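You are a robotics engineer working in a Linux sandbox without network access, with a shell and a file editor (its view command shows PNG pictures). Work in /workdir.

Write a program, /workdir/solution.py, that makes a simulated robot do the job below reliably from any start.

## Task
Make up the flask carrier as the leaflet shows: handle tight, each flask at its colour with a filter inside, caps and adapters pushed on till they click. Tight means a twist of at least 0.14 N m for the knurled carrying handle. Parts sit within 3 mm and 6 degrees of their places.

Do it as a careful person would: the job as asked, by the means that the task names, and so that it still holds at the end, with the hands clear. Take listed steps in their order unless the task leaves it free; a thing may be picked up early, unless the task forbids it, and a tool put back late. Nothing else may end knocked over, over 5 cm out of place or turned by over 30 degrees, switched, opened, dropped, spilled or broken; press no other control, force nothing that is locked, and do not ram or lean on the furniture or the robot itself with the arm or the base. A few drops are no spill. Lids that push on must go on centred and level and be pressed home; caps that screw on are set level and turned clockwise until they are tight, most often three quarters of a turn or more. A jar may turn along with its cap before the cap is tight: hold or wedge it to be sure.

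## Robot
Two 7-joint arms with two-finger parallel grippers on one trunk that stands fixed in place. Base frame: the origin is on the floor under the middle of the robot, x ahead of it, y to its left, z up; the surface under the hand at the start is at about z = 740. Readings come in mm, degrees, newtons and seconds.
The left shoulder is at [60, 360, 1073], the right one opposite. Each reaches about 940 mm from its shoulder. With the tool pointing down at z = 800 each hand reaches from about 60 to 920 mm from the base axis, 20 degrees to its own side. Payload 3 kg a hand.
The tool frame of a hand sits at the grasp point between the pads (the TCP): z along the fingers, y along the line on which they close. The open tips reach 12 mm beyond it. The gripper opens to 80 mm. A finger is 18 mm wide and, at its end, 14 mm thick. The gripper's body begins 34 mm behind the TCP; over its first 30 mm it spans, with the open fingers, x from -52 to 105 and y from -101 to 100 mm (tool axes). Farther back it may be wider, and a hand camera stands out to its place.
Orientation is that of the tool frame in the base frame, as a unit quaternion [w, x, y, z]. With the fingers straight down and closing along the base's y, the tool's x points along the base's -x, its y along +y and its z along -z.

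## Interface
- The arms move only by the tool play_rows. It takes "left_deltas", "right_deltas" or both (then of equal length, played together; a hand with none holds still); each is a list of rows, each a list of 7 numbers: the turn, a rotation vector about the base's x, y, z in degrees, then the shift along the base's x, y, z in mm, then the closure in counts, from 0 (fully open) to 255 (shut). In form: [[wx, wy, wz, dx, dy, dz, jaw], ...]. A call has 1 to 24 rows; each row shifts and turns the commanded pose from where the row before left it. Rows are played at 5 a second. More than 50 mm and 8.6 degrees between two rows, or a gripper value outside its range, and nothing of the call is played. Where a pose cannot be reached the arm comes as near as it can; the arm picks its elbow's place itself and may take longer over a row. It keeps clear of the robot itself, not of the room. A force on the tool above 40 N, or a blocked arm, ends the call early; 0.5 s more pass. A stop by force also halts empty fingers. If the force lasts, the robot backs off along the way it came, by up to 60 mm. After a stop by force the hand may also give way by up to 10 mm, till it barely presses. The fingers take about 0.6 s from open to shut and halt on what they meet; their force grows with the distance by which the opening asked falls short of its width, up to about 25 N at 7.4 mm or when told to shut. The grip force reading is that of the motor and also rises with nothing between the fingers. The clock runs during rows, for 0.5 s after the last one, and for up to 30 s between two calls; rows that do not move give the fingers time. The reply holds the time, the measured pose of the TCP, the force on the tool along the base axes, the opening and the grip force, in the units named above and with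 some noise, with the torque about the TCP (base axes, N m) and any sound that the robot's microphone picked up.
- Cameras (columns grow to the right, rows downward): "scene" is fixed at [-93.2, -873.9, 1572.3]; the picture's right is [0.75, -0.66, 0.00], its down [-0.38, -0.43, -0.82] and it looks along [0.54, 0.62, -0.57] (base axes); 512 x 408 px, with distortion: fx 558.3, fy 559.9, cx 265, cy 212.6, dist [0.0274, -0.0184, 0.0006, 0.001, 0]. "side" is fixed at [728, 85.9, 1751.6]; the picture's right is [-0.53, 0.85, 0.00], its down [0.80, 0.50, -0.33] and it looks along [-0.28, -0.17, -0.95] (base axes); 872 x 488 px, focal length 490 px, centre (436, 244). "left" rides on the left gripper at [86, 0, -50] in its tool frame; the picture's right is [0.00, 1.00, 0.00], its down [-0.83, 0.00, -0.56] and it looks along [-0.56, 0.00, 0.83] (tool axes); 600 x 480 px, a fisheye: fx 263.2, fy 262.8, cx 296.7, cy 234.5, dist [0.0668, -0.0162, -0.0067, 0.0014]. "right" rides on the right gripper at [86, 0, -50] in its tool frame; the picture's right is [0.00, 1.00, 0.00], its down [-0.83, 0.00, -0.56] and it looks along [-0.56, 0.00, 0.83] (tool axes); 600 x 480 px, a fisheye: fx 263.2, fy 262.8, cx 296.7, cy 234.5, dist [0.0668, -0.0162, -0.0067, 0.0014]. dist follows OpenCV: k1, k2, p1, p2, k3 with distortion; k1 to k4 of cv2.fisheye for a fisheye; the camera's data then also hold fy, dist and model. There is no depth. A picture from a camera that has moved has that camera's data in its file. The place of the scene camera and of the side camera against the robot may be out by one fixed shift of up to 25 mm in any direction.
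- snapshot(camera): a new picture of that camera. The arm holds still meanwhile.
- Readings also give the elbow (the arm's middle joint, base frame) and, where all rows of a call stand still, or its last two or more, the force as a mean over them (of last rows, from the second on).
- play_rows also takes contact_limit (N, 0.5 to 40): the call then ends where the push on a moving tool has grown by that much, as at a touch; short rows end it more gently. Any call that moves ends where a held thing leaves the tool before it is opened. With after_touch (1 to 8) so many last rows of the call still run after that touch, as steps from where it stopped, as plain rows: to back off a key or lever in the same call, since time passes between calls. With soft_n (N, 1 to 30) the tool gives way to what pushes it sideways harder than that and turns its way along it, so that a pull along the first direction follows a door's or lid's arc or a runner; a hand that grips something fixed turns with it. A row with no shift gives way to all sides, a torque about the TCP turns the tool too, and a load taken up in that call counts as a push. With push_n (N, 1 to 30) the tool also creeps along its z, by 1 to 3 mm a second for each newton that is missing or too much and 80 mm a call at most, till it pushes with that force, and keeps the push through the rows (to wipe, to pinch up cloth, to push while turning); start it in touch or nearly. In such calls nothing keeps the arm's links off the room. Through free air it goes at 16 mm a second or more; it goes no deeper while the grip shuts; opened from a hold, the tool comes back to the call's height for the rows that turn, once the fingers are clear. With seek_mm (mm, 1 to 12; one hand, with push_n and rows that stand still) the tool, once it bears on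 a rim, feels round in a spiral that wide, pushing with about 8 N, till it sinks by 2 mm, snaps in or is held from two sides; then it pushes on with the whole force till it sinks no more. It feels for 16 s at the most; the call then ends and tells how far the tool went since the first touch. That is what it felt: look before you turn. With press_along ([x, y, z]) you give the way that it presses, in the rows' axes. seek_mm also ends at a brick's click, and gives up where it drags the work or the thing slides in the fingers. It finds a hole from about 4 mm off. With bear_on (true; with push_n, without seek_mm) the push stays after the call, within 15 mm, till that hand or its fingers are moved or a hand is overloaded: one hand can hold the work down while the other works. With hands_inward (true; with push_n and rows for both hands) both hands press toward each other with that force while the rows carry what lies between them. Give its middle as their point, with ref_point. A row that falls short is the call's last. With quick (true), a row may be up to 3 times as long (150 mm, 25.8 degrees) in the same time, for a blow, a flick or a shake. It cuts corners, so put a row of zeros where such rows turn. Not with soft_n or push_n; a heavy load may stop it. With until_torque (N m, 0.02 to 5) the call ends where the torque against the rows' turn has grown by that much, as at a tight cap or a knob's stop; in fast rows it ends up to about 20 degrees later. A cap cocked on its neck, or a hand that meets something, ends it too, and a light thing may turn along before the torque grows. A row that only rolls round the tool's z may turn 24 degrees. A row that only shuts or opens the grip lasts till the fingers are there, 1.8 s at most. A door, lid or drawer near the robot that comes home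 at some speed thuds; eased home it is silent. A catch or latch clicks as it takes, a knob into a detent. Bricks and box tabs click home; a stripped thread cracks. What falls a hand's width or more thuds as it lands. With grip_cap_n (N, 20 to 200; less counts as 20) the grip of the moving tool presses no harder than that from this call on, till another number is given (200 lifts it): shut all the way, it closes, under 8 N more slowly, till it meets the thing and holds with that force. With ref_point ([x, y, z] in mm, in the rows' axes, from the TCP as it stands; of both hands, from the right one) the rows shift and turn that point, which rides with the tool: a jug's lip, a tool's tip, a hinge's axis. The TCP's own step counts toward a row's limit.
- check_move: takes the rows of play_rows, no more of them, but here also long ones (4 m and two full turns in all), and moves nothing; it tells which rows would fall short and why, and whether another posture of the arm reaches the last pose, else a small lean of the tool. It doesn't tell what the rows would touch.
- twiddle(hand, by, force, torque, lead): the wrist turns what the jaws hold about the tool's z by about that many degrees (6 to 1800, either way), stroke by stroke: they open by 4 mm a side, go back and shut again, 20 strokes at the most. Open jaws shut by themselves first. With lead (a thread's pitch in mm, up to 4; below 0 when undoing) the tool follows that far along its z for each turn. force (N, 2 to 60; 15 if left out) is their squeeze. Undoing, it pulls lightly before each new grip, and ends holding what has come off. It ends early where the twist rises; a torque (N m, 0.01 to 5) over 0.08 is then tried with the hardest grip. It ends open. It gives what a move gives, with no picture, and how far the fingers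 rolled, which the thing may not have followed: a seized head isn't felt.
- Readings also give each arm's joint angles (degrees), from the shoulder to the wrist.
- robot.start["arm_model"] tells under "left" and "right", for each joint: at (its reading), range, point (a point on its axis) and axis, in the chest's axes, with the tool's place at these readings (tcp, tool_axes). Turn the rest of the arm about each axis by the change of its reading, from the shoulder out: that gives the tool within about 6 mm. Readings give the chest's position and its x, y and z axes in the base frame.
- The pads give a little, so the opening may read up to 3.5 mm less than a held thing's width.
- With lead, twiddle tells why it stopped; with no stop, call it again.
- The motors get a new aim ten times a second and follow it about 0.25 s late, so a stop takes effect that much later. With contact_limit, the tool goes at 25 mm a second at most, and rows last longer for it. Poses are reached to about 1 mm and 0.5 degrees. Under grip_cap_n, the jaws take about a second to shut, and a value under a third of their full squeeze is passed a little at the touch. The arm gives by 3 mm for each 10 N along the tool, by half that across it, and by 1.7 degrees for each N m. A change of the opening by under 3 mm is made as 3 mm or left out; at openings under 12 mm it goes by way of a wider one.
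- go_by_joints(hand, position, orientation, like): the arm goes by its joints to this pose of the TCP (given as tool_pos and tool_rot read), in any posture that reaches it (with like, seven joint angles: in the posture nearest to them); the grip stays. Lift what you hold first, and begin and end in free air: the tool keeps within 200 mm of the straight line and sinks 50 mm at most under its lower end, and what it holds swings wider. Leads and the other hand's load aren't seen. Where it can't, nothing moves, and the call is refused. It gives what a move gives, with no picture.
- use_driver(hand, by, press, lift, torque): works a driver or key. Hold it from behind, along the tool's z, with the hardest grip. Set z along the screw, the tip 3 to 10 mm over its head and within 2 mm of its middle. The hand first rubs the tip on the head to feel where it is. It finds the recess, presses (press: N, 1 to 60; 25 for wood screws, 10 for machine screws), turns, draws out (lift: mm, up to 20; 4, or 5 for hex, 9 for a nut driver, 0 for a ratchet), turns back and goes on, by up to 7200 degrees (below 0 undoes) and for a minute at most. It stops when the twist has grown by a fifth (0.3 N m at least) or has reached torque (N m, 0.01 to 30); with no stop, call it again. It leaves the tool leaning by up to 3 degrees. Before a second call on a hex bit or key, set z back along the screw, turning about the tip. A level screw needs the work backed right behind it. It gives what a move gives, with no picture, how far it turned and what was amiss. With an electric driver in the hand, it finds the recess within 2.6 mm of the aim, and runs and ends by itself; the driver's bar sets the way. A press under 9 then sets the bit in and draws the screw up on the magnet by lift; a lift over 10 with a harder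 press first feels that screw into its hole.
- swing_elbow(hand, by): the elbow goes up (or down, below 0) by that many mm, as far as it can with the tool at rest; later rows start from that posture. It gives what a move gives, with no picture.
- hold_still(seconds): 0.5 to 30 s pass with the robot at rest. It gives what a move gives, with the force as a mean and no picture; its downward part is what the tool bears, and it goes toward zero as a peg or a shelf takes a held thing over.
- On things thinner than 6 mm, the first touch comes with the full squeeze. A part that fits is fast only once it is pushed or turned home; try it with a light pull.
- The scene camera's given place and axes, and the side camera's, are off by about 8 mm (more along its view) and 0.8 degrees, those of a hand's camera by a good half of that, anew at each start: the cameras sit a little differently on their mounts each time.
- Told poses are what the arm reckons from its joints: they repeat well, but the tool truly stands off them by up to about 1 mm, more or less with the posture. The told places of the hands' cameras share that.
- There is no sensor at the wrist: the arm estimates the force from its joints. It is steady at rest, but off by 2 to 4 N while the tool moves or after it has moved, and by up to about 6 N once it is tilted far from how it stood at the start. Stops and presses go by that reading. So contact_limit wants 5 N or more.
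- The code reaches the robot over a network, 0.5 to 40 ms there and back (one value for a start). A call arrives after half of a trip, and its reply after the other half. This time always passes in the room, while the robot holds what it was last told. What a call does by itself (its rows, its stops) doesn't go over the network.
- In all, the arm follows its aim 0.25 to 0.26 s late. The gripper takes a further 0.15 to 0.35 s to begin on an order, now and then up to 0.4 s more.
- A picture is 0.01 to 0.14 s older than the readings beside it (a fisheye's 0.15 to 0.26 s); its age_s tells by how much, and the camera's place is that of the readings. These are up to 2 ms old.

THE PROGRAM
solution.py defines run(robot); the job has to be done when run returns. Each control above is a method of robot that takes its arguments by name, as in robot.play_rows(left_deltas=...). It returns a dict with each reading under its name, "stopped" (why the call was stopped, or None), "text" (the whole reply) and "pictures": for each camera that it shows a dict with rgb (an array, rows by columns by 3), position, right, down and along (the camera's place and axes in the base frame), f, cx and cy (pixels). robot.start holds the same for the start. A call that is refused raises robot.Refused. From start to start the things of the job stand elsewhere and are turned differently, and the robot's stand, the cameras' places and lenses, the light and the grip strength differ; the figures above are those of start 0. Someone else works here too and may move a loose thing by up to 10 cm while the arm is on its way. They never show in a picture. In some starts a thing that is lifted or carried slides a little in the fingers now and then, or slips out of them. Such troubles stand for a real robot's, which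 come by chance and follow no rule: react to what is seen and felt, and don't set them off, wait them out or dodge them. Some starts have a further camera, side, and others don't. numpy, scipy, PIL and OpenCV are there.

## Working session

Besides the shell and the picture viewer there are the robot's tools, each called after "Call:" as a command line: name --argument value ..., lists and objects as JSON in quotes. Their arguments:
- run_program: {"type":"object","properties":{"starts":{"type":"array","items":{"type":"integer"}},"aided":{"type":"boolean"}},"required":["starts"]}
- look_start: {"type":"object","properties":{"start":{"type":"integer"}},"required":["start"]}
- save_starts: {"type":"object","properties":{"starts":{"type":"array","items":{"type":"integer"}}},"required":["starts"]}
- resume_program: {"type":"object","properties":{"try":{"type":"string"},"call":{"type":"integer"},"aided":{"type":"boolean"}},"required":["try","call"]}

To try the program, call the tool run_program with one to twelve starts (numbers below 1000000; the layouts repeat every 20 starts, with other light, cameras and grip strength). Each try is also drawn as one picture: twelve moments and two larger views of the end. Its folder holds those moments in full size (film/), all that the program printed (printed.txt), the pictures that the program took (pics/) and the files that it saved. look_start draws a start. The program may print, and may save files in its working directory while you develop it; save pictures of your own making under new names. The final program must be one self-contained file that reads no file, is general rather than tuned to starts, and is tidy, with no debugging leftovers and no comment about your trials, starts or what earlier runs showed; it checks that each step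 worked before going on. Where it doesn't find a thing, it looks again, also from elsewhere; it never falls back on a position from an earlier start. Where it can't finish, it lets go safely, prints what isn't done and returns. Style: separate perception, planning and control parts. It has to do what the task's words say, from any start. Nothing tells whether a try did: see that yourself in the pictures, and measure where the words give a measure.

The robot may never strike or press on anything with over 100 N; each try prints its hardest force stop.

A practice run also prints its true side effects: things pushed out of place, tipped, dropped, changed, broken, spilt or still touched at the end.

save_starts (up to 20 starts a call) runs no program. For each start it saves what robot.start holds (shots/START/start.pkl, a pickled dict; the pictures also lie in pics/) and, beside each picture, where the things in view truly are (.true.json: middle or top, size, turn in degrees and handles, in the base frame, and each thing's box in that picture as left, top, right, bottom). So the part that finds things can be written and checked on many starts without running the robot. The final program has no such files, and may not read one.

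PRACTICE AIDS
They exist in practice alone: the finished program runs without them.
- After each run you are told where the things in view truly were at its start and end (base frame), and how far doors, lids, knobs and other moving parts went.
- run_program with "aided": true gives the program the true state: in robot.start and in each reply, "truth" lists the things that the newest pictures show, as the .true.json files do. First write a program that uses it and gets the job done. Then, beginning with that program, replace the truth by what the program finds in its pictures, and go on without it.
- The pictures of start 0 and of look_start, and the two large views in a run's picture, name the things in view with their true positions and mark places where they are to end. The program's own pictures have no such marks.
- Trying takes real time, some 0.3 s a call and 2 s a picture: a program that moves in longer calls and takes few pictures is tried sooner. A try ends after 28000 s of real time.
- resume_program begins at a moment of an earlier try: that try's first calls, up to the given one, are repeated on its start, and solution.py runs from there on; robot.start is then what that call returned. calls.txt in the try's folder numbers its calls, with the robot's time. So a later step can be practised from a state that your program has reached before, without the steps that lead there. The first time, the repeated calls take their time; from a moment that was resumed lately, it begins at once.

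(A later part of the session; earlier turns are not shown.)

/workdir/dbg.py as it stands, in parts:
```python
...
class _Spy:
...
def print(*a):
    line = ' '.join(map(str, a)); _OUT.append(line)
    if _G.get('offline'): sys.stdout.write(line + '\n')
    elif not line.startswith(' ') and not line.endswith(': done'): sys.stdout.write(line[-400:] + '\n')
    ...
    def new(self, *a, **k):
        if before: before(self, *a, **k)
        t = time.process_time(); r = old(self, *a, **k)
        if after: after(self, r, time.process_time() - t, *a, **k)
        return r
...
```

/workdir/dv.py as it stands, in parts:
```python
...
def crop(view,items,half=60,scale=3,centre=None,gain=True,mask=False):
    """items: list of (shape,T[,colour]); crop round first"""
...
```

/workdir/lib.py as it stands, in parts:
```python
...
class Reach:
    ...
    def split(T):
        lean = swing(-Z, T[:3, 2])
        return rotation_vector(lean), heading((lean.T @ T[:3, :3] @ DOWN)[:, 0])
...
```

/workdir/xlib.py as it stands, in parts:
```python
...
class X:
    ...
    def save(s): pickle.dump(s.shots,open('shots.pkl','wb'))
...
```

View /workdir/o.png

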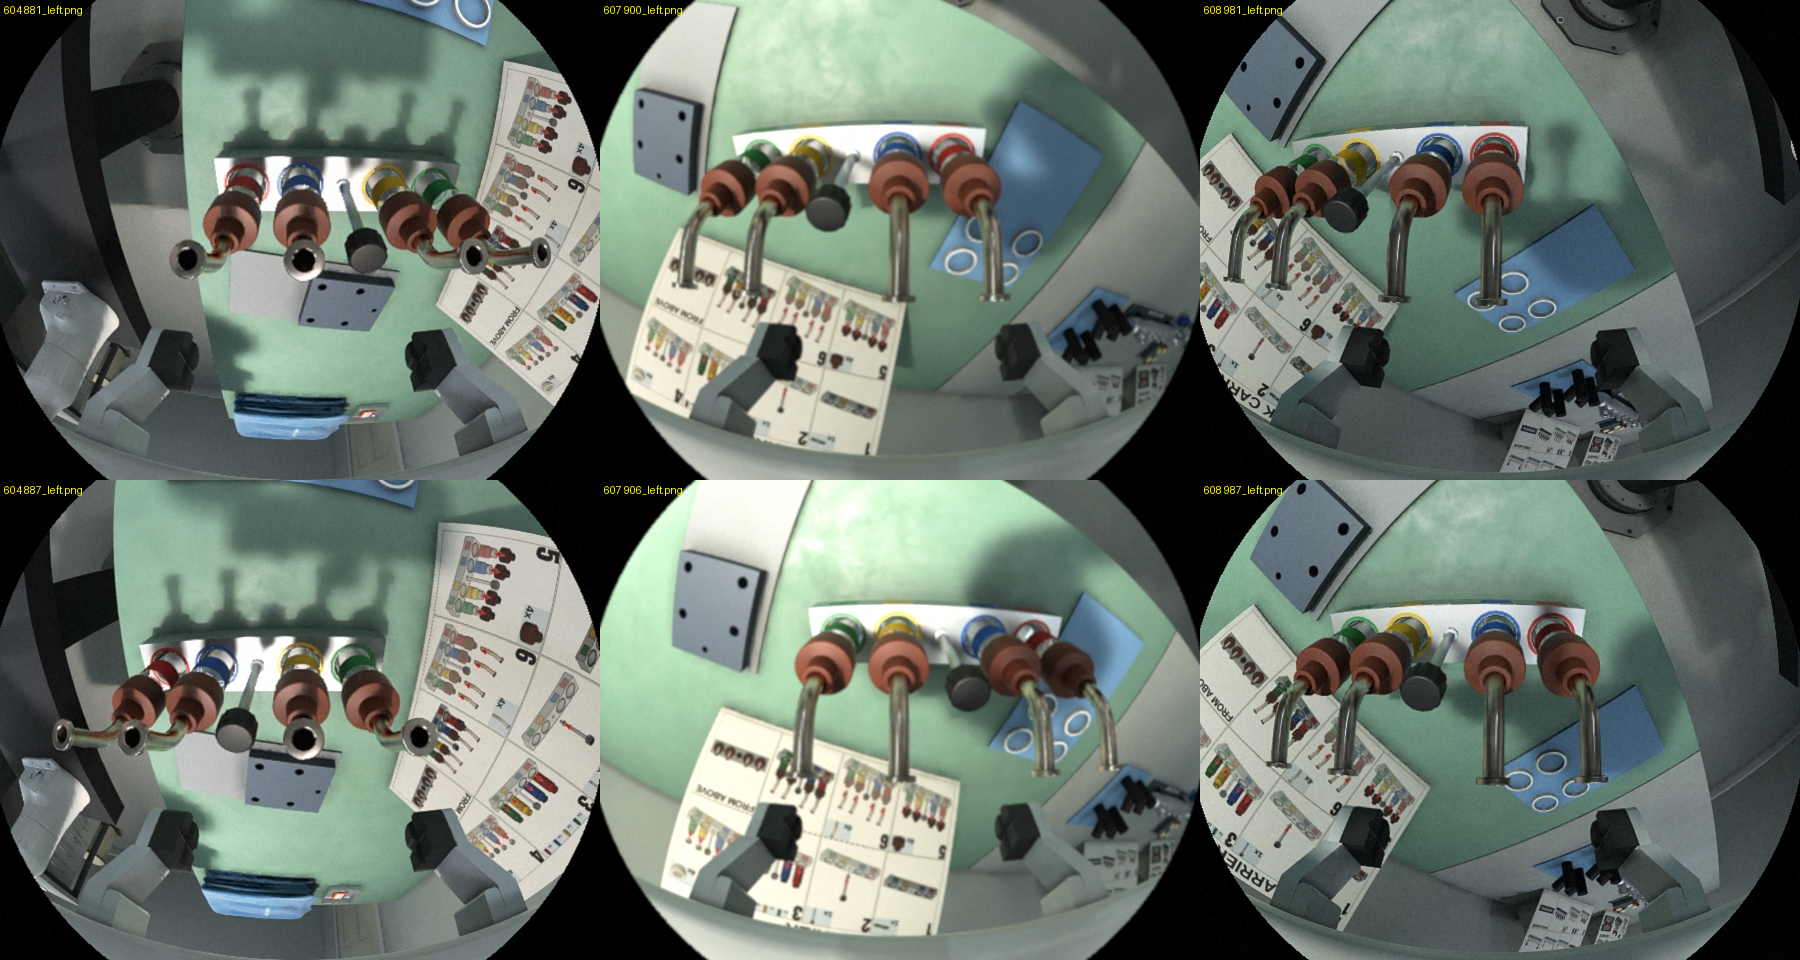

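```bash
cd /workdir; ls; cmp solution.py final_042.py && echo same; wc -l solution.py
```

```text
build.sh
cases.pkl
dbg.py
dev_common.py
dv.py
e1.py
e2.py
explore1.py
fds.pkl
final_033.py
final_039.py
final_042.py
fk.py
hds.pkl
hres.pkl
lib.py
m0.txt
m1.txt
m_1.txt
m_2.txt
m_3.txt
m_base.txt
mk
mk_cases.py
mock.py
o.png
o0.png
o0.txt
o1.png
o1.txt
off.py
pics
rp.py
runs
shots
show.sh
solution.py
src
src_bak_0000
src_bak_0130
src_bak_1030
src_bak_1120
src_bak_1210
src_bak_1320
src_bak_1500
src_bak_1540
src_bak_1625
src_bak_1840
src_bak_2040
sres.pkl
st.py
start0
sub.py
t1.py
t10.py
t11.py
t12.py
t13.py
t14.py
t15.py
t16.py
t17.py
t18.py
t19.py
t2.py
t20.py
t21.py
t22.py
t23.py
t24.py
t25.py
t26.py
t27.py
t28.py
t29.py
t3.py
t30.py
t31.py
t32.py
t33.py
t34.py
t35.py
t36.py
t37.py
t38.py
t39.py
t4.py
t40.py
t41.py
t42.py
t43.py
t44.py
t45.py
t46.py
t47.py
t48.py
t49.py
t5.py
t50.py
t51.py
t52.py
t53.py
t54.py
t55.py
t56.py
t57.py
t58.py
t5b.py
t6.py
t60.py
t61.py
t62.py
t63.py
t64.py
t7.py
t8.py
t9.py
tailcode.txt
u1.py
unused.py
v
v.png
x1.txt
xlib.py
same
2450 solution.py
```

Call:
run_program --starts '[610,611,612,613,614,615,616,618,619]'

```text
start 610: the program ran to its end; ended at 1198 s after 830 calls; force stops 0; side effects: none; picture: runs/043_start610/film.png
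truly, at the start (base frame, mm): flask carrier middle [463.0, 44.0, 758.0], turned 143.0 degrees; red-taped flask middle [647.0, 343.0, 793.0], turned -67.0 degrees; white filter insert middle [345.0, -169.0, 753.0], turned -90.0 degrees; blue-taped flask middle [486.0, 342.0, 799.0], turned -90.0 degrees; white filter insert middle [345.0, -241.0, 753.0], turned -90.0 degrees; yellow-taped flask middle [552.0, 258.0, 799.0], turned -90.0 degrees; white filter insert middle [336.0, -293.0, 750.0], turned 104.0 degrees; green-taped flask middle [486.0, 258.0, 799.0], turned -90.0 degrees; white filter insert middle [407.0, -190.0, 753.0], turned 1.0 degrees; knurled carrying handle middle [562.0, -205.0, 824.0], turned -90.0 degrees; brown rubber cap middle [348.0, 376.0, 769.0], turned -114.0 degrees; angled steel adapter middle [480.0, -163.0, 790.0], turned -90.0 degrees; brown rubber cap middle [301.0, 214.0, 766.0], turned 139.0 degrees; angled steel adapter middle [480.0, -247.0, 790.0], turned -90.0 degrees; brown rubber cap middle [422.0, 394.0, 767.0], turned 93.0 degrees; angled steel adapter middle [542.0, -163.0, 790.0], turned -90.0 degrees
truly, at the end (base frame, mm): flask carrier middle [463.0, 44.0, 758.0], turned 142.0 degrees; red-taped flask middle [550.0, -22.0, 801.0], turned -150.0 degrees; white filter insert middle [549.0, -23.0, 854.0], turned -98.0 degrees; blue-taped flask middle [502.0, 15.0, 801.0], turned -127.0 degrees; white filter insert middle [376.0, 109.0, 854.0], turned -68.0 degrees; yellow-taped flask middle [426.0, 73.0, 801.0], turned -143.0 degrees; white filter insert middle [426.0, 73.0, 854.0], turned 128.0 degrees; green-taped flask middle [377.0, 109.0, 801.0], turned -113.0 degrees; white filter insert middle [502.0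, 15.0, 854.0], turned 114.0 degrees; knurled carrying handle middle [463.0, 44.0, 834.0], turned -67.0 degrees; brown rubber cap middle [377.0, 109.0, 863.0], turned -151.0 degrees; angled steel adapter middle [366.0, 95.0, 911.0], turned 143.0 degrees; brown rubber cap middle [502.0, 15.0, 863.0], turned 162.0 degrees; angled steel adapter middle [415.0, 59.0, 911.0], turned 144.0 degrees; brown rubber cap middle [426.0, 73.0, 863.0], turned 56.0 degrees; angled steel adapter middle [491.0, 1.0, 911.0], turned 143.0 degrees
The carrier is made up.

start 611: the program ran to its end; ended at 1539 s after 1044 calls; force stops 0; side effects: none; picture: runs/043_start611/film.png
truly, at the start (base frame, mm): flask carrier middle [548.0, -69.0, 758.0], turned 143.0 degrees; red-taped flask middle [740.0, 194.0, 793.0], turned 127.0 degrees; white filter insert middle [442.0, -331.0, 753.0], turned -90.0 degrees; blue-taped flask middle [586.0, 192.0, 799.0], turned -90.0 degrees; white filter insert middle [441.0, -403.0, 753.0], turned -90.0 degrees; yellow-taped flask middle [652.0, 108.0, 799.0], turned -90.0 degrees; white filter insert middle [502.0, -332.0, 753.0], turned -90.0 degrees; green-taped flask middle [586.0, 108.0, 799.0], turned -90.0 degrees; white filter insert middle [513.0, -421.0, 753.0], turned -104.0 degrees; knurled carrying handle middle [659.0, -369.0, 824.0], turned -90.0 degrees; brown rubber cap middle [448.0, 192.0, 769.0], turned -90.0 degrees; angled steel adapter middle [637.0, -242.0, 749.0], turned 136.0 degrees; brown rubber cap middle [417.0, 97.0, 769.0], turned -167.0 degrees; angled steel adapter middle [577.0, -410.0, 790.0], turned -90.0 degrees; brown rubber cap middle [516.0, 192.0, 769.0], turned -90.0 degrees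; angled steel adapter middle [682.0, -284.0, 749.0], turned 70.0 degrees
truly, at the end (base frame, mm): flask carrier middle [548.0, -69.0, 758.0], turned 143.0 degrees; red-taped flask middle [635.0, -134.0, 801.0], turned 113.0 degrees; white filter insert middle [636.0, -134.0, 854.0], turned -89.0 degrees; blue-taped flask middle [587.0, -99.0, 801.0], turned -36.0 degrees; white filter insert middle [462.0, -3.0, 854.0], turned -82.0 degrees; yellow-taped flask middle [510.0, -41.0, 801.0], turned -97.0 degrees; white filter insert middle [510.0, -40.0, 854.0], turned -112.0 degrees; green-taped flask middle [462.0, -4.0, 801.0], turned -97.0 degrees; white filter insert middle [587.0, -98.0, 854.0], turned 11.0 degrees; knurled carrying handle middle [548.0, -69.0, 834.0], turned -67.0 degrees; brown rubber cap middle [587.0, -99.0, 863.0], turned -52.0 degrees; angled steel adapter middle [451.0, -18.0, 911.0], turned 144.0 degrees; brown rubber cap middle [510.0, -41.0, 863.0], turned -173.0 degrees; angled steel adapter middle [576.0, -113.0, 911.0], turned 142.0 degrees; brown rubber cap middle [635.0, -134.0, 863.0], turned -112.0 degrees; angled steel adapter middle [499.0, -55.0, 911.0], turned 142.0 degrees
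red flask at red: the part slipped out of the hand
red flask at red: the part slipped out of the hand
adapter at green: it has shifted in the hand
The carrier is made up.

start 612: the program ran to its end; ended at 1234 s after 874 calls; force stops 0; side effects: none; picture: runs/043_start612/film.png
truly, at the start (base frame, mm): flask carrier middle [652.0, 40.0, 758.0], turned -88.0 degrees; red-taped flask middle [752.0, 321.0, 799.0], turned -92.0 degrees; white filter insert middle [545.0, -169.0, 753.0], turned -90.0 degrees; blue-taped flask middle [686.0, 324.0, 799.0], turned -92.0 degrees; white filter insert middle [545.0, -240.0, 753.0], turned -90.0 degrees; yellow-taped flask middle [748.0, 237.0, 799.0], turned -92.0 degrees; white filter insert middle [552.0, -289.0, 751.0], turned -109.0 degrees; green-taped flask middle [682.0, 240.0, 799.0], turned -92.0 degrees; white filter insert middle [609.0, -142.0, 753.0], turned -103.0 degrees; knurled carrying handle middle [762.0, -205.0, 824.0], turned -90.0 degrees; brown rubber cap middle [548.0, 329.0, 769.0], turned -92.0 degrees; angled steel adapter middle [680.0, -163.0, 790.0], turned -90.0 degrees; brown rubber cap middle [499.0, 233.0, 767.0], turned 119.0 degrees; angled steel adapter middle [680.0, -247.0, 790.0], turned -90.0 degrees; brown rubber cap middle [616.0, 327.0, 769.0], turned -92.0 degrees; angled steel adapter middle [742.0, -163.0, 790.0], turned -90.0 degrees
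truly, at the end (base frame, mm): flask carrier middle [652.0, 40.0, 758.0], turned -88.0 degrees; red-taped flask middle [648.0, 148.0, 801.0], turned -135.0 degrees; white filter insert middle [647.0, 147.0, 854.0], turned -89.0 degrees; blue-taped flask middle [650.0, 88.0, 801.0], turned -109.0 degrees; white filter insert middle [650.0, 88.0, 854.0], turned -103.0 degrees; yellow-taped flask middle [653.0, -8.0, 801.0], turned -31.0 degrees; white filter insert middle [656.0, -68.0, 854.0], turned -136.0 degrees; green-taped flask middle [656.0, -68.0, 801.0], turned -120.0 degrees; white filter insert middle [654.0, -8.0, 854.0], turned -60.0 degrees; knurled carrying handle middle [652.0, 40.0, 834.0], turned -72.0 degrees; brown rubber cap middle [648.0, 148.0, 863.0], turned -120.0 degrees; angled steel adapter middle [674.0, -67.0, 910.0], turned -88.0 degrees; brown rubber cap middle [653.0, -8.0, 863.0], turned 152.0 degrees; angled steel adapter middle [666.0, 147.0, 911.0], turned -91.0 degrees; brown rubber cap middle [650.0, 88.0, 863.0], turned -135.0 degrees; angled steel adapter middle [668.0, 88.0, 911.0], turned -88.0 degrees
blue flask at blue: the part slipped out of the hand
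The carrier is made up.

start 613: the program ran to its end; ended at 1389 s after 920 calls; force stops 0; side effects: none; picture: runs/043_start613/film.png
truly, at the start (base frame, mm): flask carrier middle [596.0, -89.0, 758.0], turned 0.0 degrees; red-taped flask middle [798.0, 280.0, 793.0], turned 139.0 degrees; white filter insert middle [495.0, -269.0, 753.0], turned -90.0 degrees; blue-taped flask middle [650.0, 233.0, 799.0], turned -89.0 degrees; white filter insert middle [495.0, -341.0, 753.0], turned -90.0 degrees; yellow-taped flask middle [717.0, 150.0, 799.0], turned -89.0 degrees; white filter insert middle [587.0, -218.0, 750.0], turned -41.0 degrees; green-taped flask middle [651.0, 149.0, 799.0], turned -89.0 degrees; white filter insert middle [555.0, -340.0, 753.0], turned -90.0 degrees; knurled carrying handle middle [712.0, -305.0, 824.0], turned -90.0 degrees; brown rubber cap middle [512.0, 232.0, 769.0], turned -89.0 degrees; angled steel adapter middle [630.0, -263.0, 790.0], turned -90.0 degrees; brown rubber cap middle [499.0, 159.0, 769.0], turned 86.0 degrees; angled steel adapter middle [630.0, -347.0, 790.0], turned -90.0 degrees; brown rubber cap middle [580.0, 232.0, 769.0], turned -89.0 degrees; angled steel adapter middle [732.0, -238.0, 749.0], turned 37.0 degrees
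truly, at the end (base frame, mm): flask carrier middle [595.0, -88.0, 758.0], turned 0.0 degrees; red-taped flask middle [487.0, -88.0, 801.0], turned 96.0 degrees; white filter insert middle [547.0, -88.0, 854.0], turned -74.0 degrees; blue-taped flask middle [547.0, -88.0, 801.0], turned -155.0 degrees; white filter insert middle [487.0, -89.0, 854.0], turned -60.0 degrees; yellow-taped flask middle [643.0, -88.0, 801.0], turned 30.0 degrees; white filter insert middle [704.0, -87.0, 854.0], turned -102.0 degrees; green-taped flask middle [704.0, -87.0, 801.0], turned -75.0 degrees; white filter insert middle [642.0, -88.0, 854.0], turned 59.0 degrees; knurled carrying handle middle [595.0, -88.0, 834.0], turned -60.0 degrees; brown rubber cap middle [547.0, -88.0, 863.0], turned -119.0 degrees; angled steel adapter middle [547.0, -70.0, 911.0], turned 1.0 degrees; brown rubber cap middle [487.0, -88.0, 863.0], turned 74.0 degrees; angled steel adapter middle [487.0, -70.0, 911.0], turned 1.0 degrees; brown rubber cap middle [704.0, -87.0, 863.0], turned -119.0 degrees; angled steel adapter middle [643.0, -70.0, 911.0], turned -1.0 degrees
blue flask at blue: the part slipped out of the hand
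adapter at green: the part slipped out of the hand
The carrier is made up.

start 614: the program ran to its end; ended at 1233 s after 826 calls; force stops 0; side effects: none; picture: runs/043_start614/film.png
truly, at the start (base frame, mm): flask carrier middle [570.0, 10.0, 758.0], turned -160.0 degrees; red-taped flask middle [774.0, 224.0, 793.0], turned -58.0 degrees; white filter insert middle [495.0, -269.0, 753.0], turned -90.0 degrees; blue-taped flask middle [636.0, 242.0, 799.0], turned -90.0 degrees; white filter insert middle [495.0, -341.0, 753.0], turned -90.0 degrees; yellow-taped flask middle [702.0, 158.0, 799.0], turned -90.0 degrees; white filter insert middle [555.0, -269.0, 753.0], turned -90.0 degrees; green-taped flask middle [636.0, 158.0, 799.0], turned -90.0 degrees; white filter insert middle [555.0, -341.0, 753.0], turned -90.0 degrees; knurled carrying handle middle [712.0, -305.0, 824.0], turned -90.0 degrees; brown rubber cap middle [498.0, 242.0, 769.0], turned -90.0 degrees; angled steel adapter middle [630.0, -263.0, 790.0], turned -90.0 degrees; brown rubber cap middle [498.0, 158.0, 769.0], turned -90.0 degrees; angled steel adapter middle [630.0, -347.0, 790.0], turned -90.0 degrees; brown rubber cap middle [566.0, 242.0, 769.0], turned -90.0 degrees; angled steel adapter middle [740.0, -261.0, 749.0], turned 21.0 degrees
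truly, at the end (base frame, mm): flask carrier middle [570.0, 10.0, 758.0], turned -160.0 degrees; red-taped flask middle [672.0, 47.0, 801.0], turned -68.0 degrees; white filter insert middle [672.0, 47.0, 854.0], turned -54.0 degrees; blue-taped flask middle [616.0, 27.0, 801.0], turned -86.0 degrees; white filter insert middle [525.0, -6.0, 854.0], turned -40.0 degrees; yellow-taped flask middle [525.0, -6.0, 801.0], turned -55.0 degrees; white filter insert middle [469.0, -27.0, 854.0], turned -70.0 degrees; green-taped flask middle [469.0, -27.0, 801.0], turned -85.0 degrees; white filter insert middle [616.0, 27.0, 854.0], turned 81.0 degrees; knurled carrying handle middle [570.0, 10.0, 834.0], turned -54.0 degrees; brown rubber cap middle [672.0, 47.0, 863.0], turned -100.0 degrees; angled steel adapter middle [622.0, 10.0, 911.0], turned -159.0 degrees; brown rubber cap middle [525.0, -6.0, 863.0], turned -99.0 degrees; angled steel adapter middle [532.0, -23.0, 911.0], turned -159.0 degrees; brown rubber cap middle [616.0, 27.0, 863.0], turned 170.0 degrees; angled steel adapter middle [475.0, -44.0, 911.0], turned -162.0 degrees
The carrier is made up.

start 615: the program ran to its end; ended at 1520 s after 1028 calls; force stops 0; side effects: none; picture: runs/043_start615/film.png
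truly, at the start (base frame, mm): flask carrier middle [662.0, -62.0, 758.0], turned 171.0 degrees; red-taped flask middle [766.0, 202.0, 799.0], turned -88.0 degrees; white filter insert middle [528.0, -324.0, 753.0], turned -87.0 degrees; blue-taped flask middle [700.0, 200.0, 799.0], turned -88.0 degrees; white filter insert middle [531.0, -395.0, 753.0], turned -87.0 degrees; yellow-taped flask middle [769.0, 118.0, 799.0], turned -88.0 degrees; white filter insert middle [667.0, -437.0, 751.0], turned -101.0 degrees; green-taped flask middle [703.0, 116.0, 799.0], turned -88.0 degrees; white filter insert middle [591.0, -392.0, 753.0], turned -87.0 degrees; knurled carrying handle middle [746.0, -348.0, 824.0], turned -87.0 degrees; brown rubber cap middle [562.0, 196.0, 769.0], turned -88.0 degrees; angled steel adapter middle [662.0, -310.0, 790.0], turned -87.0 degrees; brown rubber cap middle [553.0, 95.0, 769.0], turned -112.0 degrees; angled steel adapter middle [667.0, -394.0, 790.0], turned -87.0 degrees; brown rubber cap middle [630.0, 198.0, 769.0], turned -88.0 degrees; angled steel adapter middle [738.0, -226.0, 749.0], turned 68.0 degrees
truly, at the end (base frame, mm): flask carrier middle [662.0, -62.0, 758.0], turned 171.0 degrees; red-taped flask middle [769.0, -78.0, 801.0], turned -112.0 degrees; blue-taped flask middle [710.0, -68.0, 801.0], turned -7.0 degrees; white filter insert middle [615.0, -54.0, 854.0], turned -65.0 degrees; yellow-taped flask middle [615.0, -54.0, 801.0], turned -82.0 degrees; white filter insert middle [556.0, -45.0, 854.0], turned -5.0 degrees; green-taped flask middle [556.0, -45.0, 801.0], turned -111.0 degrees; knurled carrying handle middle [662.0, -62.0, 834.0], turned -54.0 degrees; brown rubber cap middle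 [556.0, -45.0, 863.0], turned -113.0 degrees; angled steel adapter middle [707.0, -86.0, 911.0], turned 171.0 degrees; brown rubber cap middle [710.0, -68.0, 863.0], turned -32.0 degrees; angled steel adapter middle [613.0, -72.0, 911.0], turned 172.0 degrees; brown rubber cap middle [615.0, -54.0, 863.0], turned -99.0 degrees; angled steel adapter middle [553.0, -63.0, 911.0], turned 172.0 degrees; brown rubber cap middle [769.0, -78.0, 863.0], turned -99.0 degrees; angled steel adapter middle [766.0, -96.0, 911.0], turned 170.0 degrees
adapter at red: the right arm did not get there: it fell short
adapter at red: it has shifted in the hand
The carrier is made up.

start 616: the program ran to its end; ended at 1400 s after 925 calls; force stops 0; side effects: none; picture: runs/043_start616/film.png
truly, at the start (base frame, mm): flask carrier middle [581.0, -36.0, 758.0], turned 90.0 degrees; red-taped flask middle [702.0, 242.0, 799.0], turned -90.0 degrees; white filter insert middle [495.0, -269.0, 753.0], turned -90.0 degrees; blue-taped flask middle [636.0, 242.0, 799.0], turned -90.0 degrees; white filter insert middle [495.0, -341.0, 753.0], turned -90.0 degrees; yellow-taped flask middle [702.0, 158.0, 799.0], turned -90.0 degrees; white filter insert middle [564.0, -313.0, 753.0], turned -64.0 degrees; green-taped flask middle [636.0, 158.0, 799.0], turned -90.0 degrees; white filter insert middle [631.0, -391.0, 750.0], turned 92.0 degrees; knurled carrying handle middle [712.0, -305.0, 824.0], turned -90.0 degrees; brown rubber cap middle [498.0, 242.0, 769.0], turned -90.0 degrees; angled steel adapter middle [608.0, -222.0, 753.0], turned 105.0 degrees; brown rubber cap middle [479.0, 134.0, 769.0], turned 161.0 degrees; angled steel adapter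 middle [630.0, -347.0, 790.0], turned -90.0 degrees; brown rubber cap middle [566.0, 242.0, 769.0], turned -90.0 degrees; angled steel adapter middle [711.0, -239.0, 752.0], turned 46.0 degrees
truly, at the end (base frame, mm): flask carrier middle [581.0, -36.0, 758.0], turned 91.0 degrees; red-taped flask middle [582.0, -144.0, 801.0], turned -120.0 degrees; white filter insert middle [580.0, 11.0, 854.0], turned -90.0 degrees; blue-taped flask middle [581.0, -83.0, 801.0], turned -134.0 degrees; white filter insert middle [582.0, -144.0, 854.0], turned -45.0 degrees; yellow-taped flask middle [580.0, 11.0, 801.0], turned -135.0 degrees; green-taped flask middle [579.0, 72.0, 801.0], turned -135.0 degrees; knurled carrying handle middle [581.0, -36.0, 834.0], turned -59.0 degrees; brown rubber cap middle [582.0, -144.0, 863.0], turned -120.0 degrees; angled steel adapter middle [561.0, 71.0, 911.0], turned 92.0 degrees; brown rubber cap middle [581.0, -83.0, 863.0], turned -168.0 degrees; angled steel adapter middle [563.0, -84.0, 911.0], turned 90.0 degrees; brown rubber cap middle [580.0, 11.0, 863.0], turned -149.0 degrees; angled steel adapter middle [562.0, 11.0, 911.0], turned 93.0 degrees; brown rubber cap middle [579.0, 72.0, 863.0], turned -104.0 degrees; angled steel adapter middle [564.0, -144.0, 911.0], turned 91.0 degrees
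The carrier is made up.

start 618: the program ran to its end; ended at 1221 s after 843 calls; force stops 0; side effects: none; picture: runs/043_start618/film.png
truly, at the start (base frame, mm): flask carrier middle [582.0, -4.0, 758.0], turned 111.0 degrees; red-taped flask middle [795.0, 263.0, 793.0], turned 104.0 degrees; white filter insert middle [495.0, -219.0, 753.0], turned -90.0 degrees; blue-taped flask middle [636.0, 292.0, 799.0], turned -90.0 degrees; white filter insert middle [495.0, -291.0, 753.0], turned -90.0 degrees; yellow-taped flask middle [702.0, 208.0, 799.0], turned -90.0 degrees; white filter insert middle [508.0, -339.0, 751.0], turned -174.0 degrees; green-taped flask middle [636.0, 208.0, 799.0], turned -90.0 degrees; white filter insert middle [633.0, -365.0, 747.0], turned -168.0 degrees; knurled carrying handle middle [712.0, -255.0, 824.0], turned -90.0 degrees; brown rubber cap middle [498.0, 292.0, 769.0], turned -90.0 degrees; angled steel adapter middle [630.0, -213.0, 790.0], turned -90.0 degrees; brown rubber cap middle [467.0, 215.0, 769.0], turned -72.0 degrees; angled steel adapter middle [630.0, -297.0, 790.0], turned -90.0 degrees; brown rubber cap middle [566.0, 292.0, 769.0], turned -90.0 degrees; angled steel adapter middle [692.0, -213.0, 790.0], turned -90.0 degrees
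truly, at the end (base frame, mm): flask carrier middle [582.0, -5.0, 758.0], turned 110.0 degrees; red-taped flask middle [619.0, -106.0, 801.0], turned 80.0 degrees; white filter insert middle [620.0, -106.0, 854.0], turned -38.0 degrees; blue-taped flask middle [599.0, -49.0, 801.0], turned -160.0 degrees; white filter insert middle [599.0, -49.0, 854.0], turned 21.0 degrees; yellow-taped flask middle [565.0, 40.0, 801.0], turned -129.0 degrees; white filter insert middle [565.0, 40.0, 854.0], turned -152.0 degrees; green-taped flask middle [545.0, 97.0, 801.0], turned -114.0 degrees; white filter insert middle [545.0, 97.0, 854.0], turned -162.0 degrees; knurled carrying handle middle [582.0, -5.0, 834.0], turned -70.0 degrees; brown rubber cap middle [565.0, 40.0, 863.0], turned -129.0 degrees; angled steel adapter middle [603.0, -112.0, 911.0], turned 110.0 degrees; brown rubber cap middle [619.0, -106.0, 863.0], turned -96.0 degrees; angled steel adapter middle [528.0, 91.0, 911.0], turned 110.0 degrees; brown rubber cap middle [545.0, 97.0, 863.0], turned -114.0 degrees; angled steel adapter middle [549.0, 33.0, 911.0], turned 111.0 degrees
The carrier is made up.

start 619: the program ran to its end; ended at 1481 s after 975 calls; force stops 1, the hardest at 40 N; side effects: none; picture: runs/043_start619/film.png
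truly, at the start (base frame, mm): flask carrier middle [602.0, 4.0, 758.0], turned 164.0 degrees; red-taped flask middle [799.0, 293.0, 793.0], turned -25.0 degrees; white filter insert middle [494.0, -229.0, 753.0], turned -86.0 degrees; blue-taped flask middle [636.0, 292.0, 799.0], turned -90.0 degrees; white filter insert middle [499.0, -300.0, 753.0], turned -86.0 degrees; yellow-taped flask middle [702.0, 208.0, 799.0], turned -90.0 degrees; white filter insert middle [554.0, -225.0, 753.0], turned -86.0 degrees; green-taped flask middle [636.0, 208.0, 799.0], turned -90.0 degrees; white filter insert middle [552.0, -290.0, 753.0], turned -81.0 degrees; knurled carrying handle middle [713.0, -249.0, 824.0], turned -86.0 degrees; brown rubber cap middle [498.0, 292.0, 769.0], turned -90.0 degrees; angled steel adapter middle [629.0, -213.0, 790.0], turned -86.0 degrees; brown rubber cap middle [498.0, 208.0, 769.0], turned -90.0 degrees; angled steel adapter middle [635.0, -297.0, 790.0], turned -86.0 degrees; brown rubber cap middle [566.0, 292.0, 769.0], turned -90.0 degrees; angled steel adapter middle [718.0, -188.0, 749.0], turned -126.0 degrees
truly, at the end (base frame, mm): flask carrier middle [602.0, 4.0, 758.0], turned 163.0 degrees; red-taped flask middle [706.0, -27.0, 801.0], turned -72.0 degrees; white filter insert middle [706.0, -26.0, 854.0], turned -72.0 degrees; blue-taped flask middle [648.0, -9.0, 801.0], turned -75.0 degrees; white filter insert middle [648.0, -9.0, 854.0], turned 33.0 degrees; yellow-taped flask middle [556.0, 17.0, 801.0], turned -107.0 degrees; white filter insert middle [556.0, 17.0, 854.0], turned -84.0 degrees; green-taped flask middle [499.0, 35.0, 801.0], turned -107.0 degrees; white filter insert middle [498.0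, 34.0, 854.0], turned -68.0 degrees; knurled carrying handle middle [602.0, 4.0, 834.0], turned -61.0 degrees; brown rubber cap middle [556.0, 17.0, 863.0], turned -107.0 degrees; angled steel adapter middle [551.0, 0.0, 911.0], turned 164.0 degrees; brown rubber cap middle [706.0, -27.0, 863.0], turned -107.0 degrees; angled steel adapter middle [642.0, -26.0, 911.0], turned 162.0 degrees; brown rubber cap middle [499.0, 35.0, 863.0], turned -107.0 degrees; angled steel adapter middle [494.0, 17.0, 911.0], turned 166.0 degrees
adapter at blue: it has shifted in the hand
The carrier is made up.
```

```bash
cd /workdir; ls runs/043_start615 runs/043_start615/film; ls runs/043_start615/pics | tail -12; cat runs/043_start615/printed.txt | tail; python3 -c "
from PIL import Image
print(Image.open('runs/043_start615/film.png').size)"
```

```text
runs/043_start615:
calls.txt
film
film.png
pics
printed.txt
solution.py

runs/043_start615/film:
00_0s.png
01_64s.png
02_88s.png
03_132s.png
04_301s.png
05_379s.png
06_517s.png
07_638s.png
08_875s.png
09_1203s.png
10_1338s.png
11_1520s.png
982_left.json
982_left.png
983_right.json
983_right.png
985_left.json
985_left.png
986_right.json
986_right.png
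997_right.json
997_right.png
998_left.json
998_left.png
adapter at red: the right arm did not get there: it fell short
adapter at red: it has shifted in the hand
The carrier is made up.
(1280, 1000)
```

View /workdir/runs/043_start615/film.png

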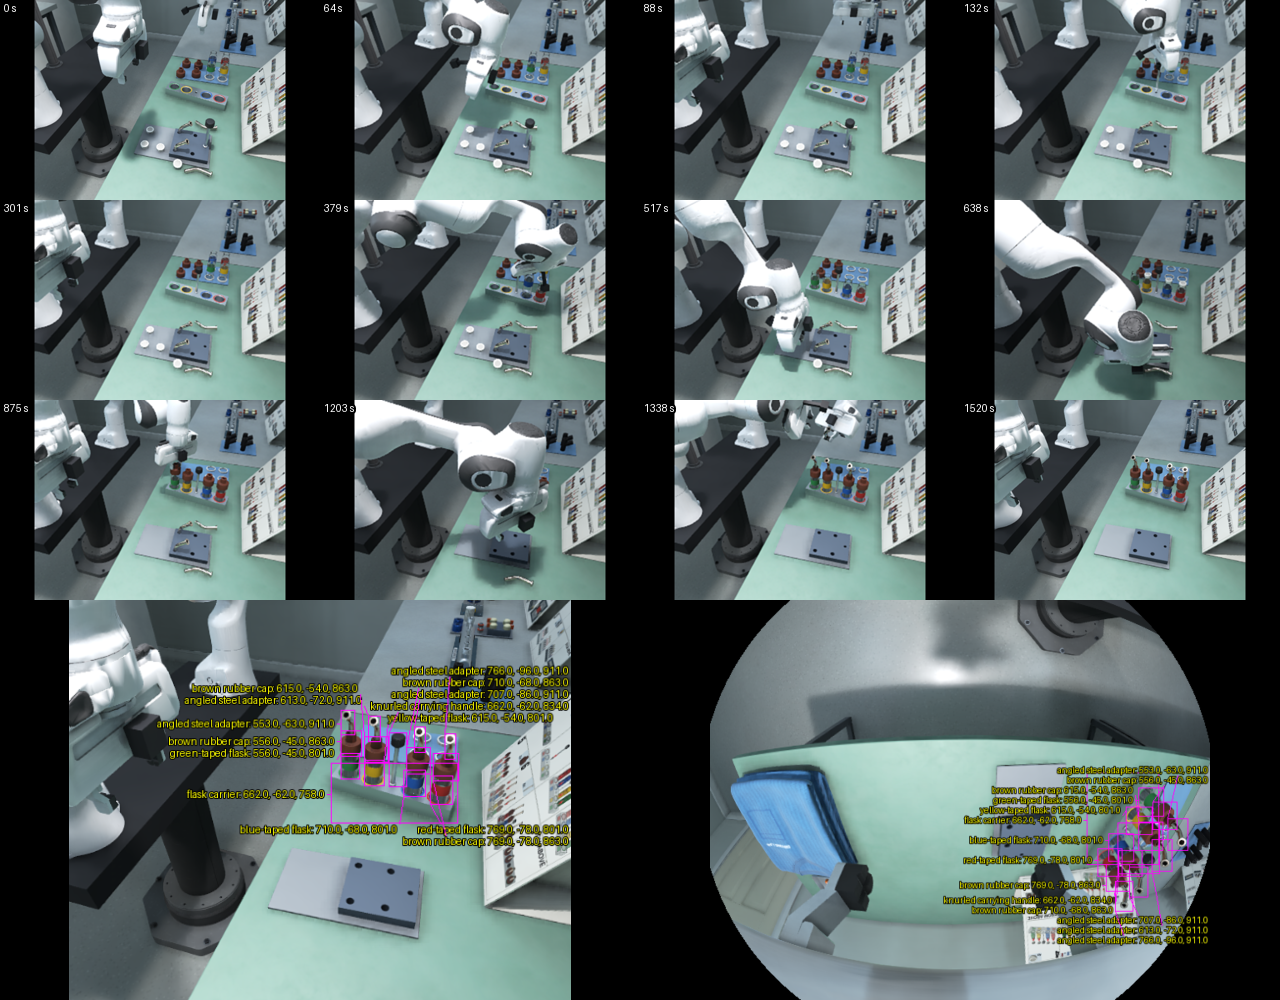

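```bash
cd /workdir; python3 - <<'E'
from PIL import Image, ImageDraw
import glob
S=[610,611,612,613,614,615,616,618,619]
W,H=560,446
out=Image.new('RGB',(W*3,H*3))
for i,s in enumerate(S):
    f=sorted(glob.glob(f'runs/043_start{s}/film/*.png'))[-1]
    im=Image.open(f).convert('RGB'); w,h=im.size
    print(s,f,im.size)
    im=im.crop((int(w*.25),int(h*.15),int(w*.98),int(h*.88))).resize((W,H),Image.LANCZOS)
    ImageDraw.Draw(im).text((5,5),str(s),fill=(255,255,0))
    out.paste(im,((i%3)*W,(i//3)*H))
out.save('ends_043.png')
E
for s in 610 611 612 613 614 615 616 618 619; do echo $s $(grep -ci click runs/043_start$s/calls.txt); done; head -5 runs/043_start610/calls.txt; grep -n -i "twiddle\|until_torque" runs/043_start610/calls.txt | head
```

```text
610 runs/043_start610/film/11_1198s.png (640, 400)
611 runs/043_start611/film/11_1539s.png (640, 400)
612 runs/043_start612/film/11_1234s.png (640, 400)
613 runs/043_start613/film/11_1389s.png (640, 400)
614 runs/043_start614/film/11_1233s.png (640, 400)
615 runs/043_start615/film/11_1520s.png (640, 400)
616 runs/043_start616/film/11_1400s.png (640, 400)
618 runs/043_start618/film/11_1221s.png (640, 400)
619 runs/043_start619/film/11_1481s.png (640, 400)
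610 0
611 0
612 0
613 0
614 0
615 0
616 0
618 0
619 0
1 0.2 s check_move
2 2.9 s play_rows
3 3.0 s check_move
4 4.9 s play_rows
5 4.9 s snapshot
90:90 196.0 s twiddle
91:91 245.5 s twiddle
107:107 273.2 s twiddle
```

View /workdir/ends_043.png

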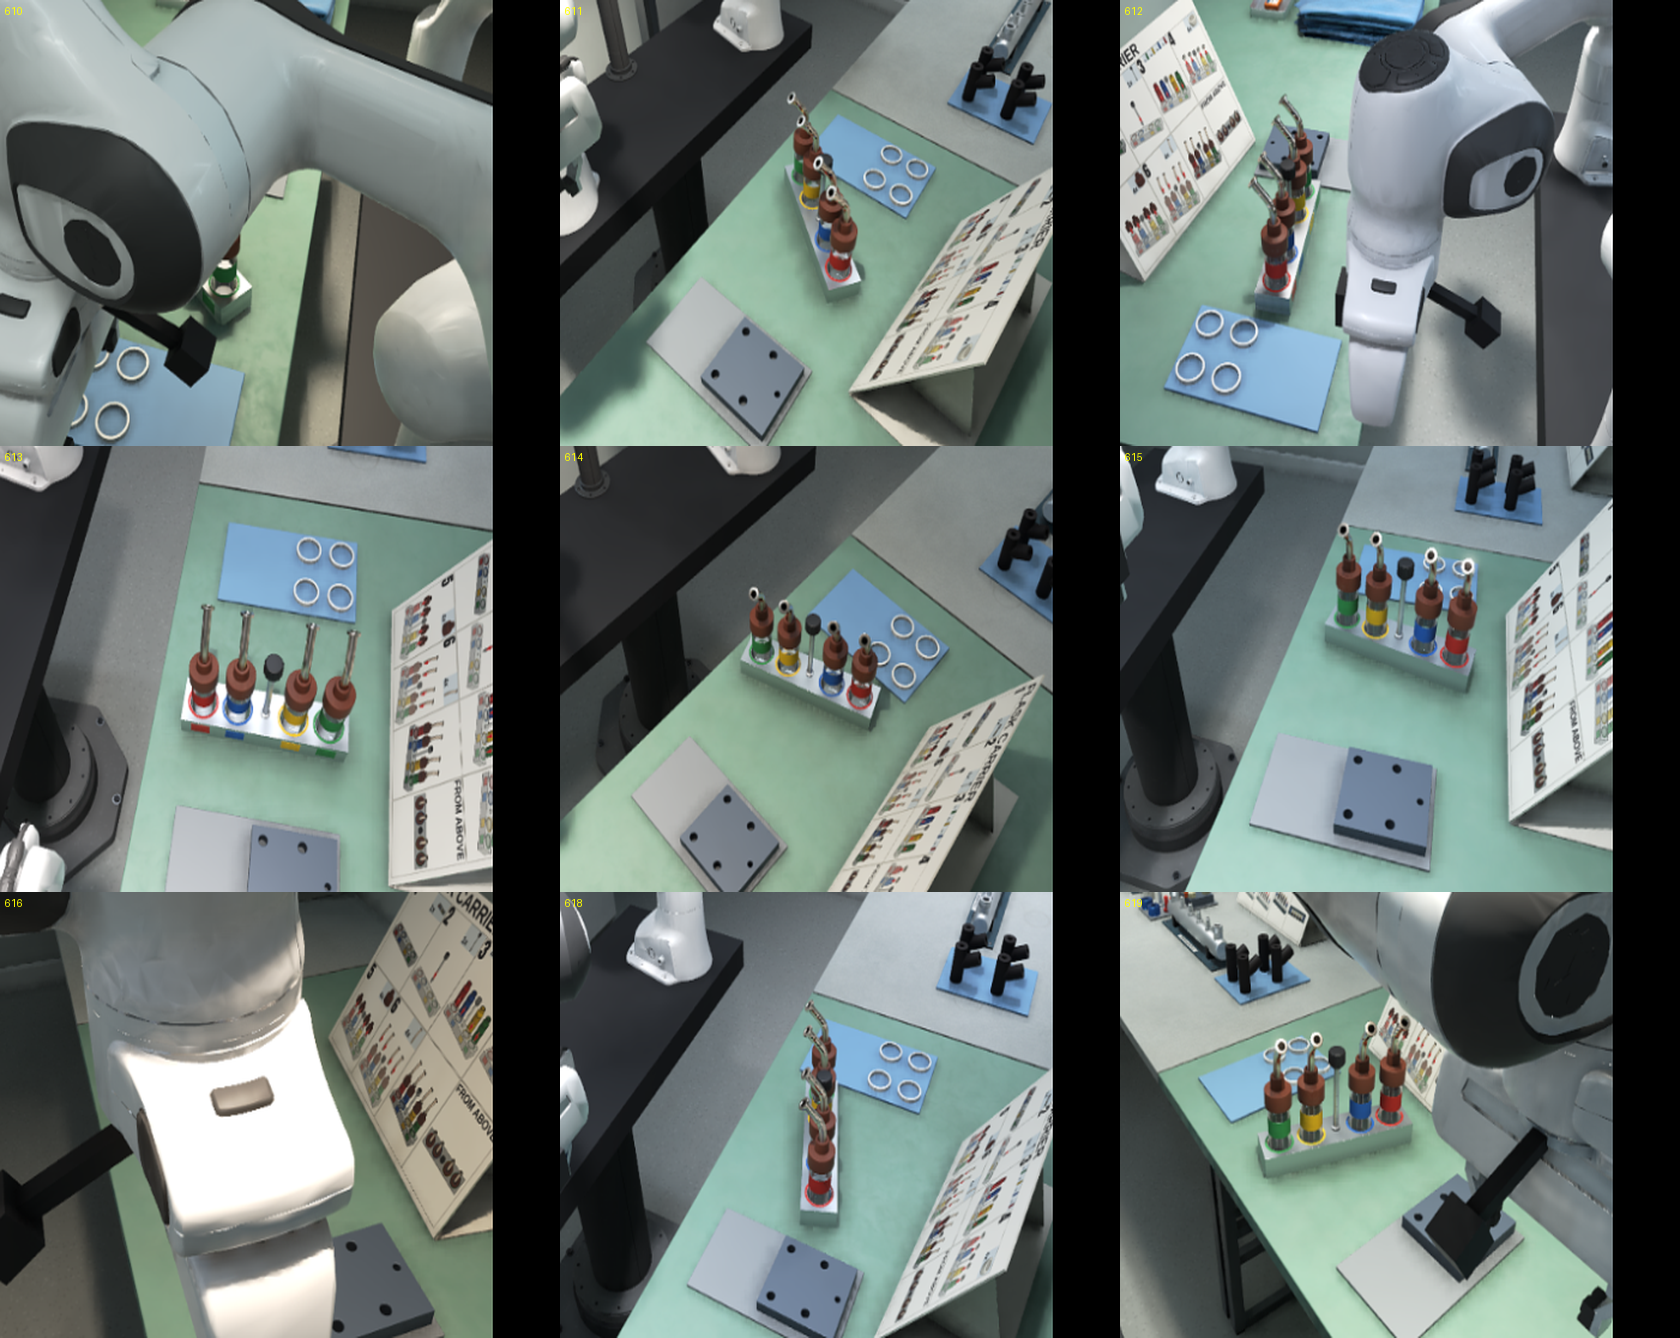

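```bash
cd /workdir; python3 - <<'E'
from PIL import Image, ImageDraw
import glob,re,os
def pics(s):
    fs=[f for f in glob.glob(f'runs/043_start{s}/pics/*.png')]
    return sorted(fs,key=lambda f:int(os.path.basename(f).split('_')[0]))
def times(s):
    d={}
    for l in open(f'runs/043_start{s}/calls.txt'):
        p=l.split()
        try: d[int(p[0])]=float(p[1])
        except: pass
    return d
fs=[f for f in pics(610) if 'left' in f or 'right' in f][-6:]
out=Image.new('RGB',(1800,960))
for i,f in enumerate(fs):
    im=Image.open(f).convert('RGB'); ImageDraw.Draw(im).text((5,5),f,fill=(255,255,0)); out.paste(im,((i%3)*600,(i//3)*480))
out.save('check_610.png')
for s in (615,616):
    t=times(s)
    print(s,[(os.path.basename(f)[:-4],int(t.get(int(os.path.basename(f).split('_')[0]),0))) for f in pics(s) if 600<t.get(int(os.path.basename(f).split('_')[0]),0)<900])
E
```

```text
615 [('352_right', 609), ('354_right', 611), ('366_right', 626), ('371_right', 633), ('384_right', 649), ('386_right', 652), ('397_right', 665), ('401_right', 669), ('404_right', 672), ('407_right', 676), ('420_right', 692), ('422_right', 694), ('434_right', 708), ('437_right', 712), ('450_right', 729), ('452_right', 731), ('482_right', 768), ('486_right', 774), ('497_right', 791), ('499_right', 793), ('528_right', 829), ('534_left', 837), ('546_left', 852), ('548_left', 854), ('578_left', 889), ('582_left', 894)]
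616 [('372_right', 619), ('380_left', 631), ('392_left', 646), ('394_left', 651), ('409_left', 667), ('415_right', 676), ('418_right', 680), ('421_right', 684), ('432_right', 701), ('434_right', 703), ('448_right', 719), ('454_left', 726), ('466_left', 748), ('468_left', 749), ('497_left', 786), ('502_right', 793), ('515_right', 811), ('517_right', 814), ('542_right', 845), ('549_left', 855), ('561_left', 870), ('563_left', 872), ('587_left', 898)]
```

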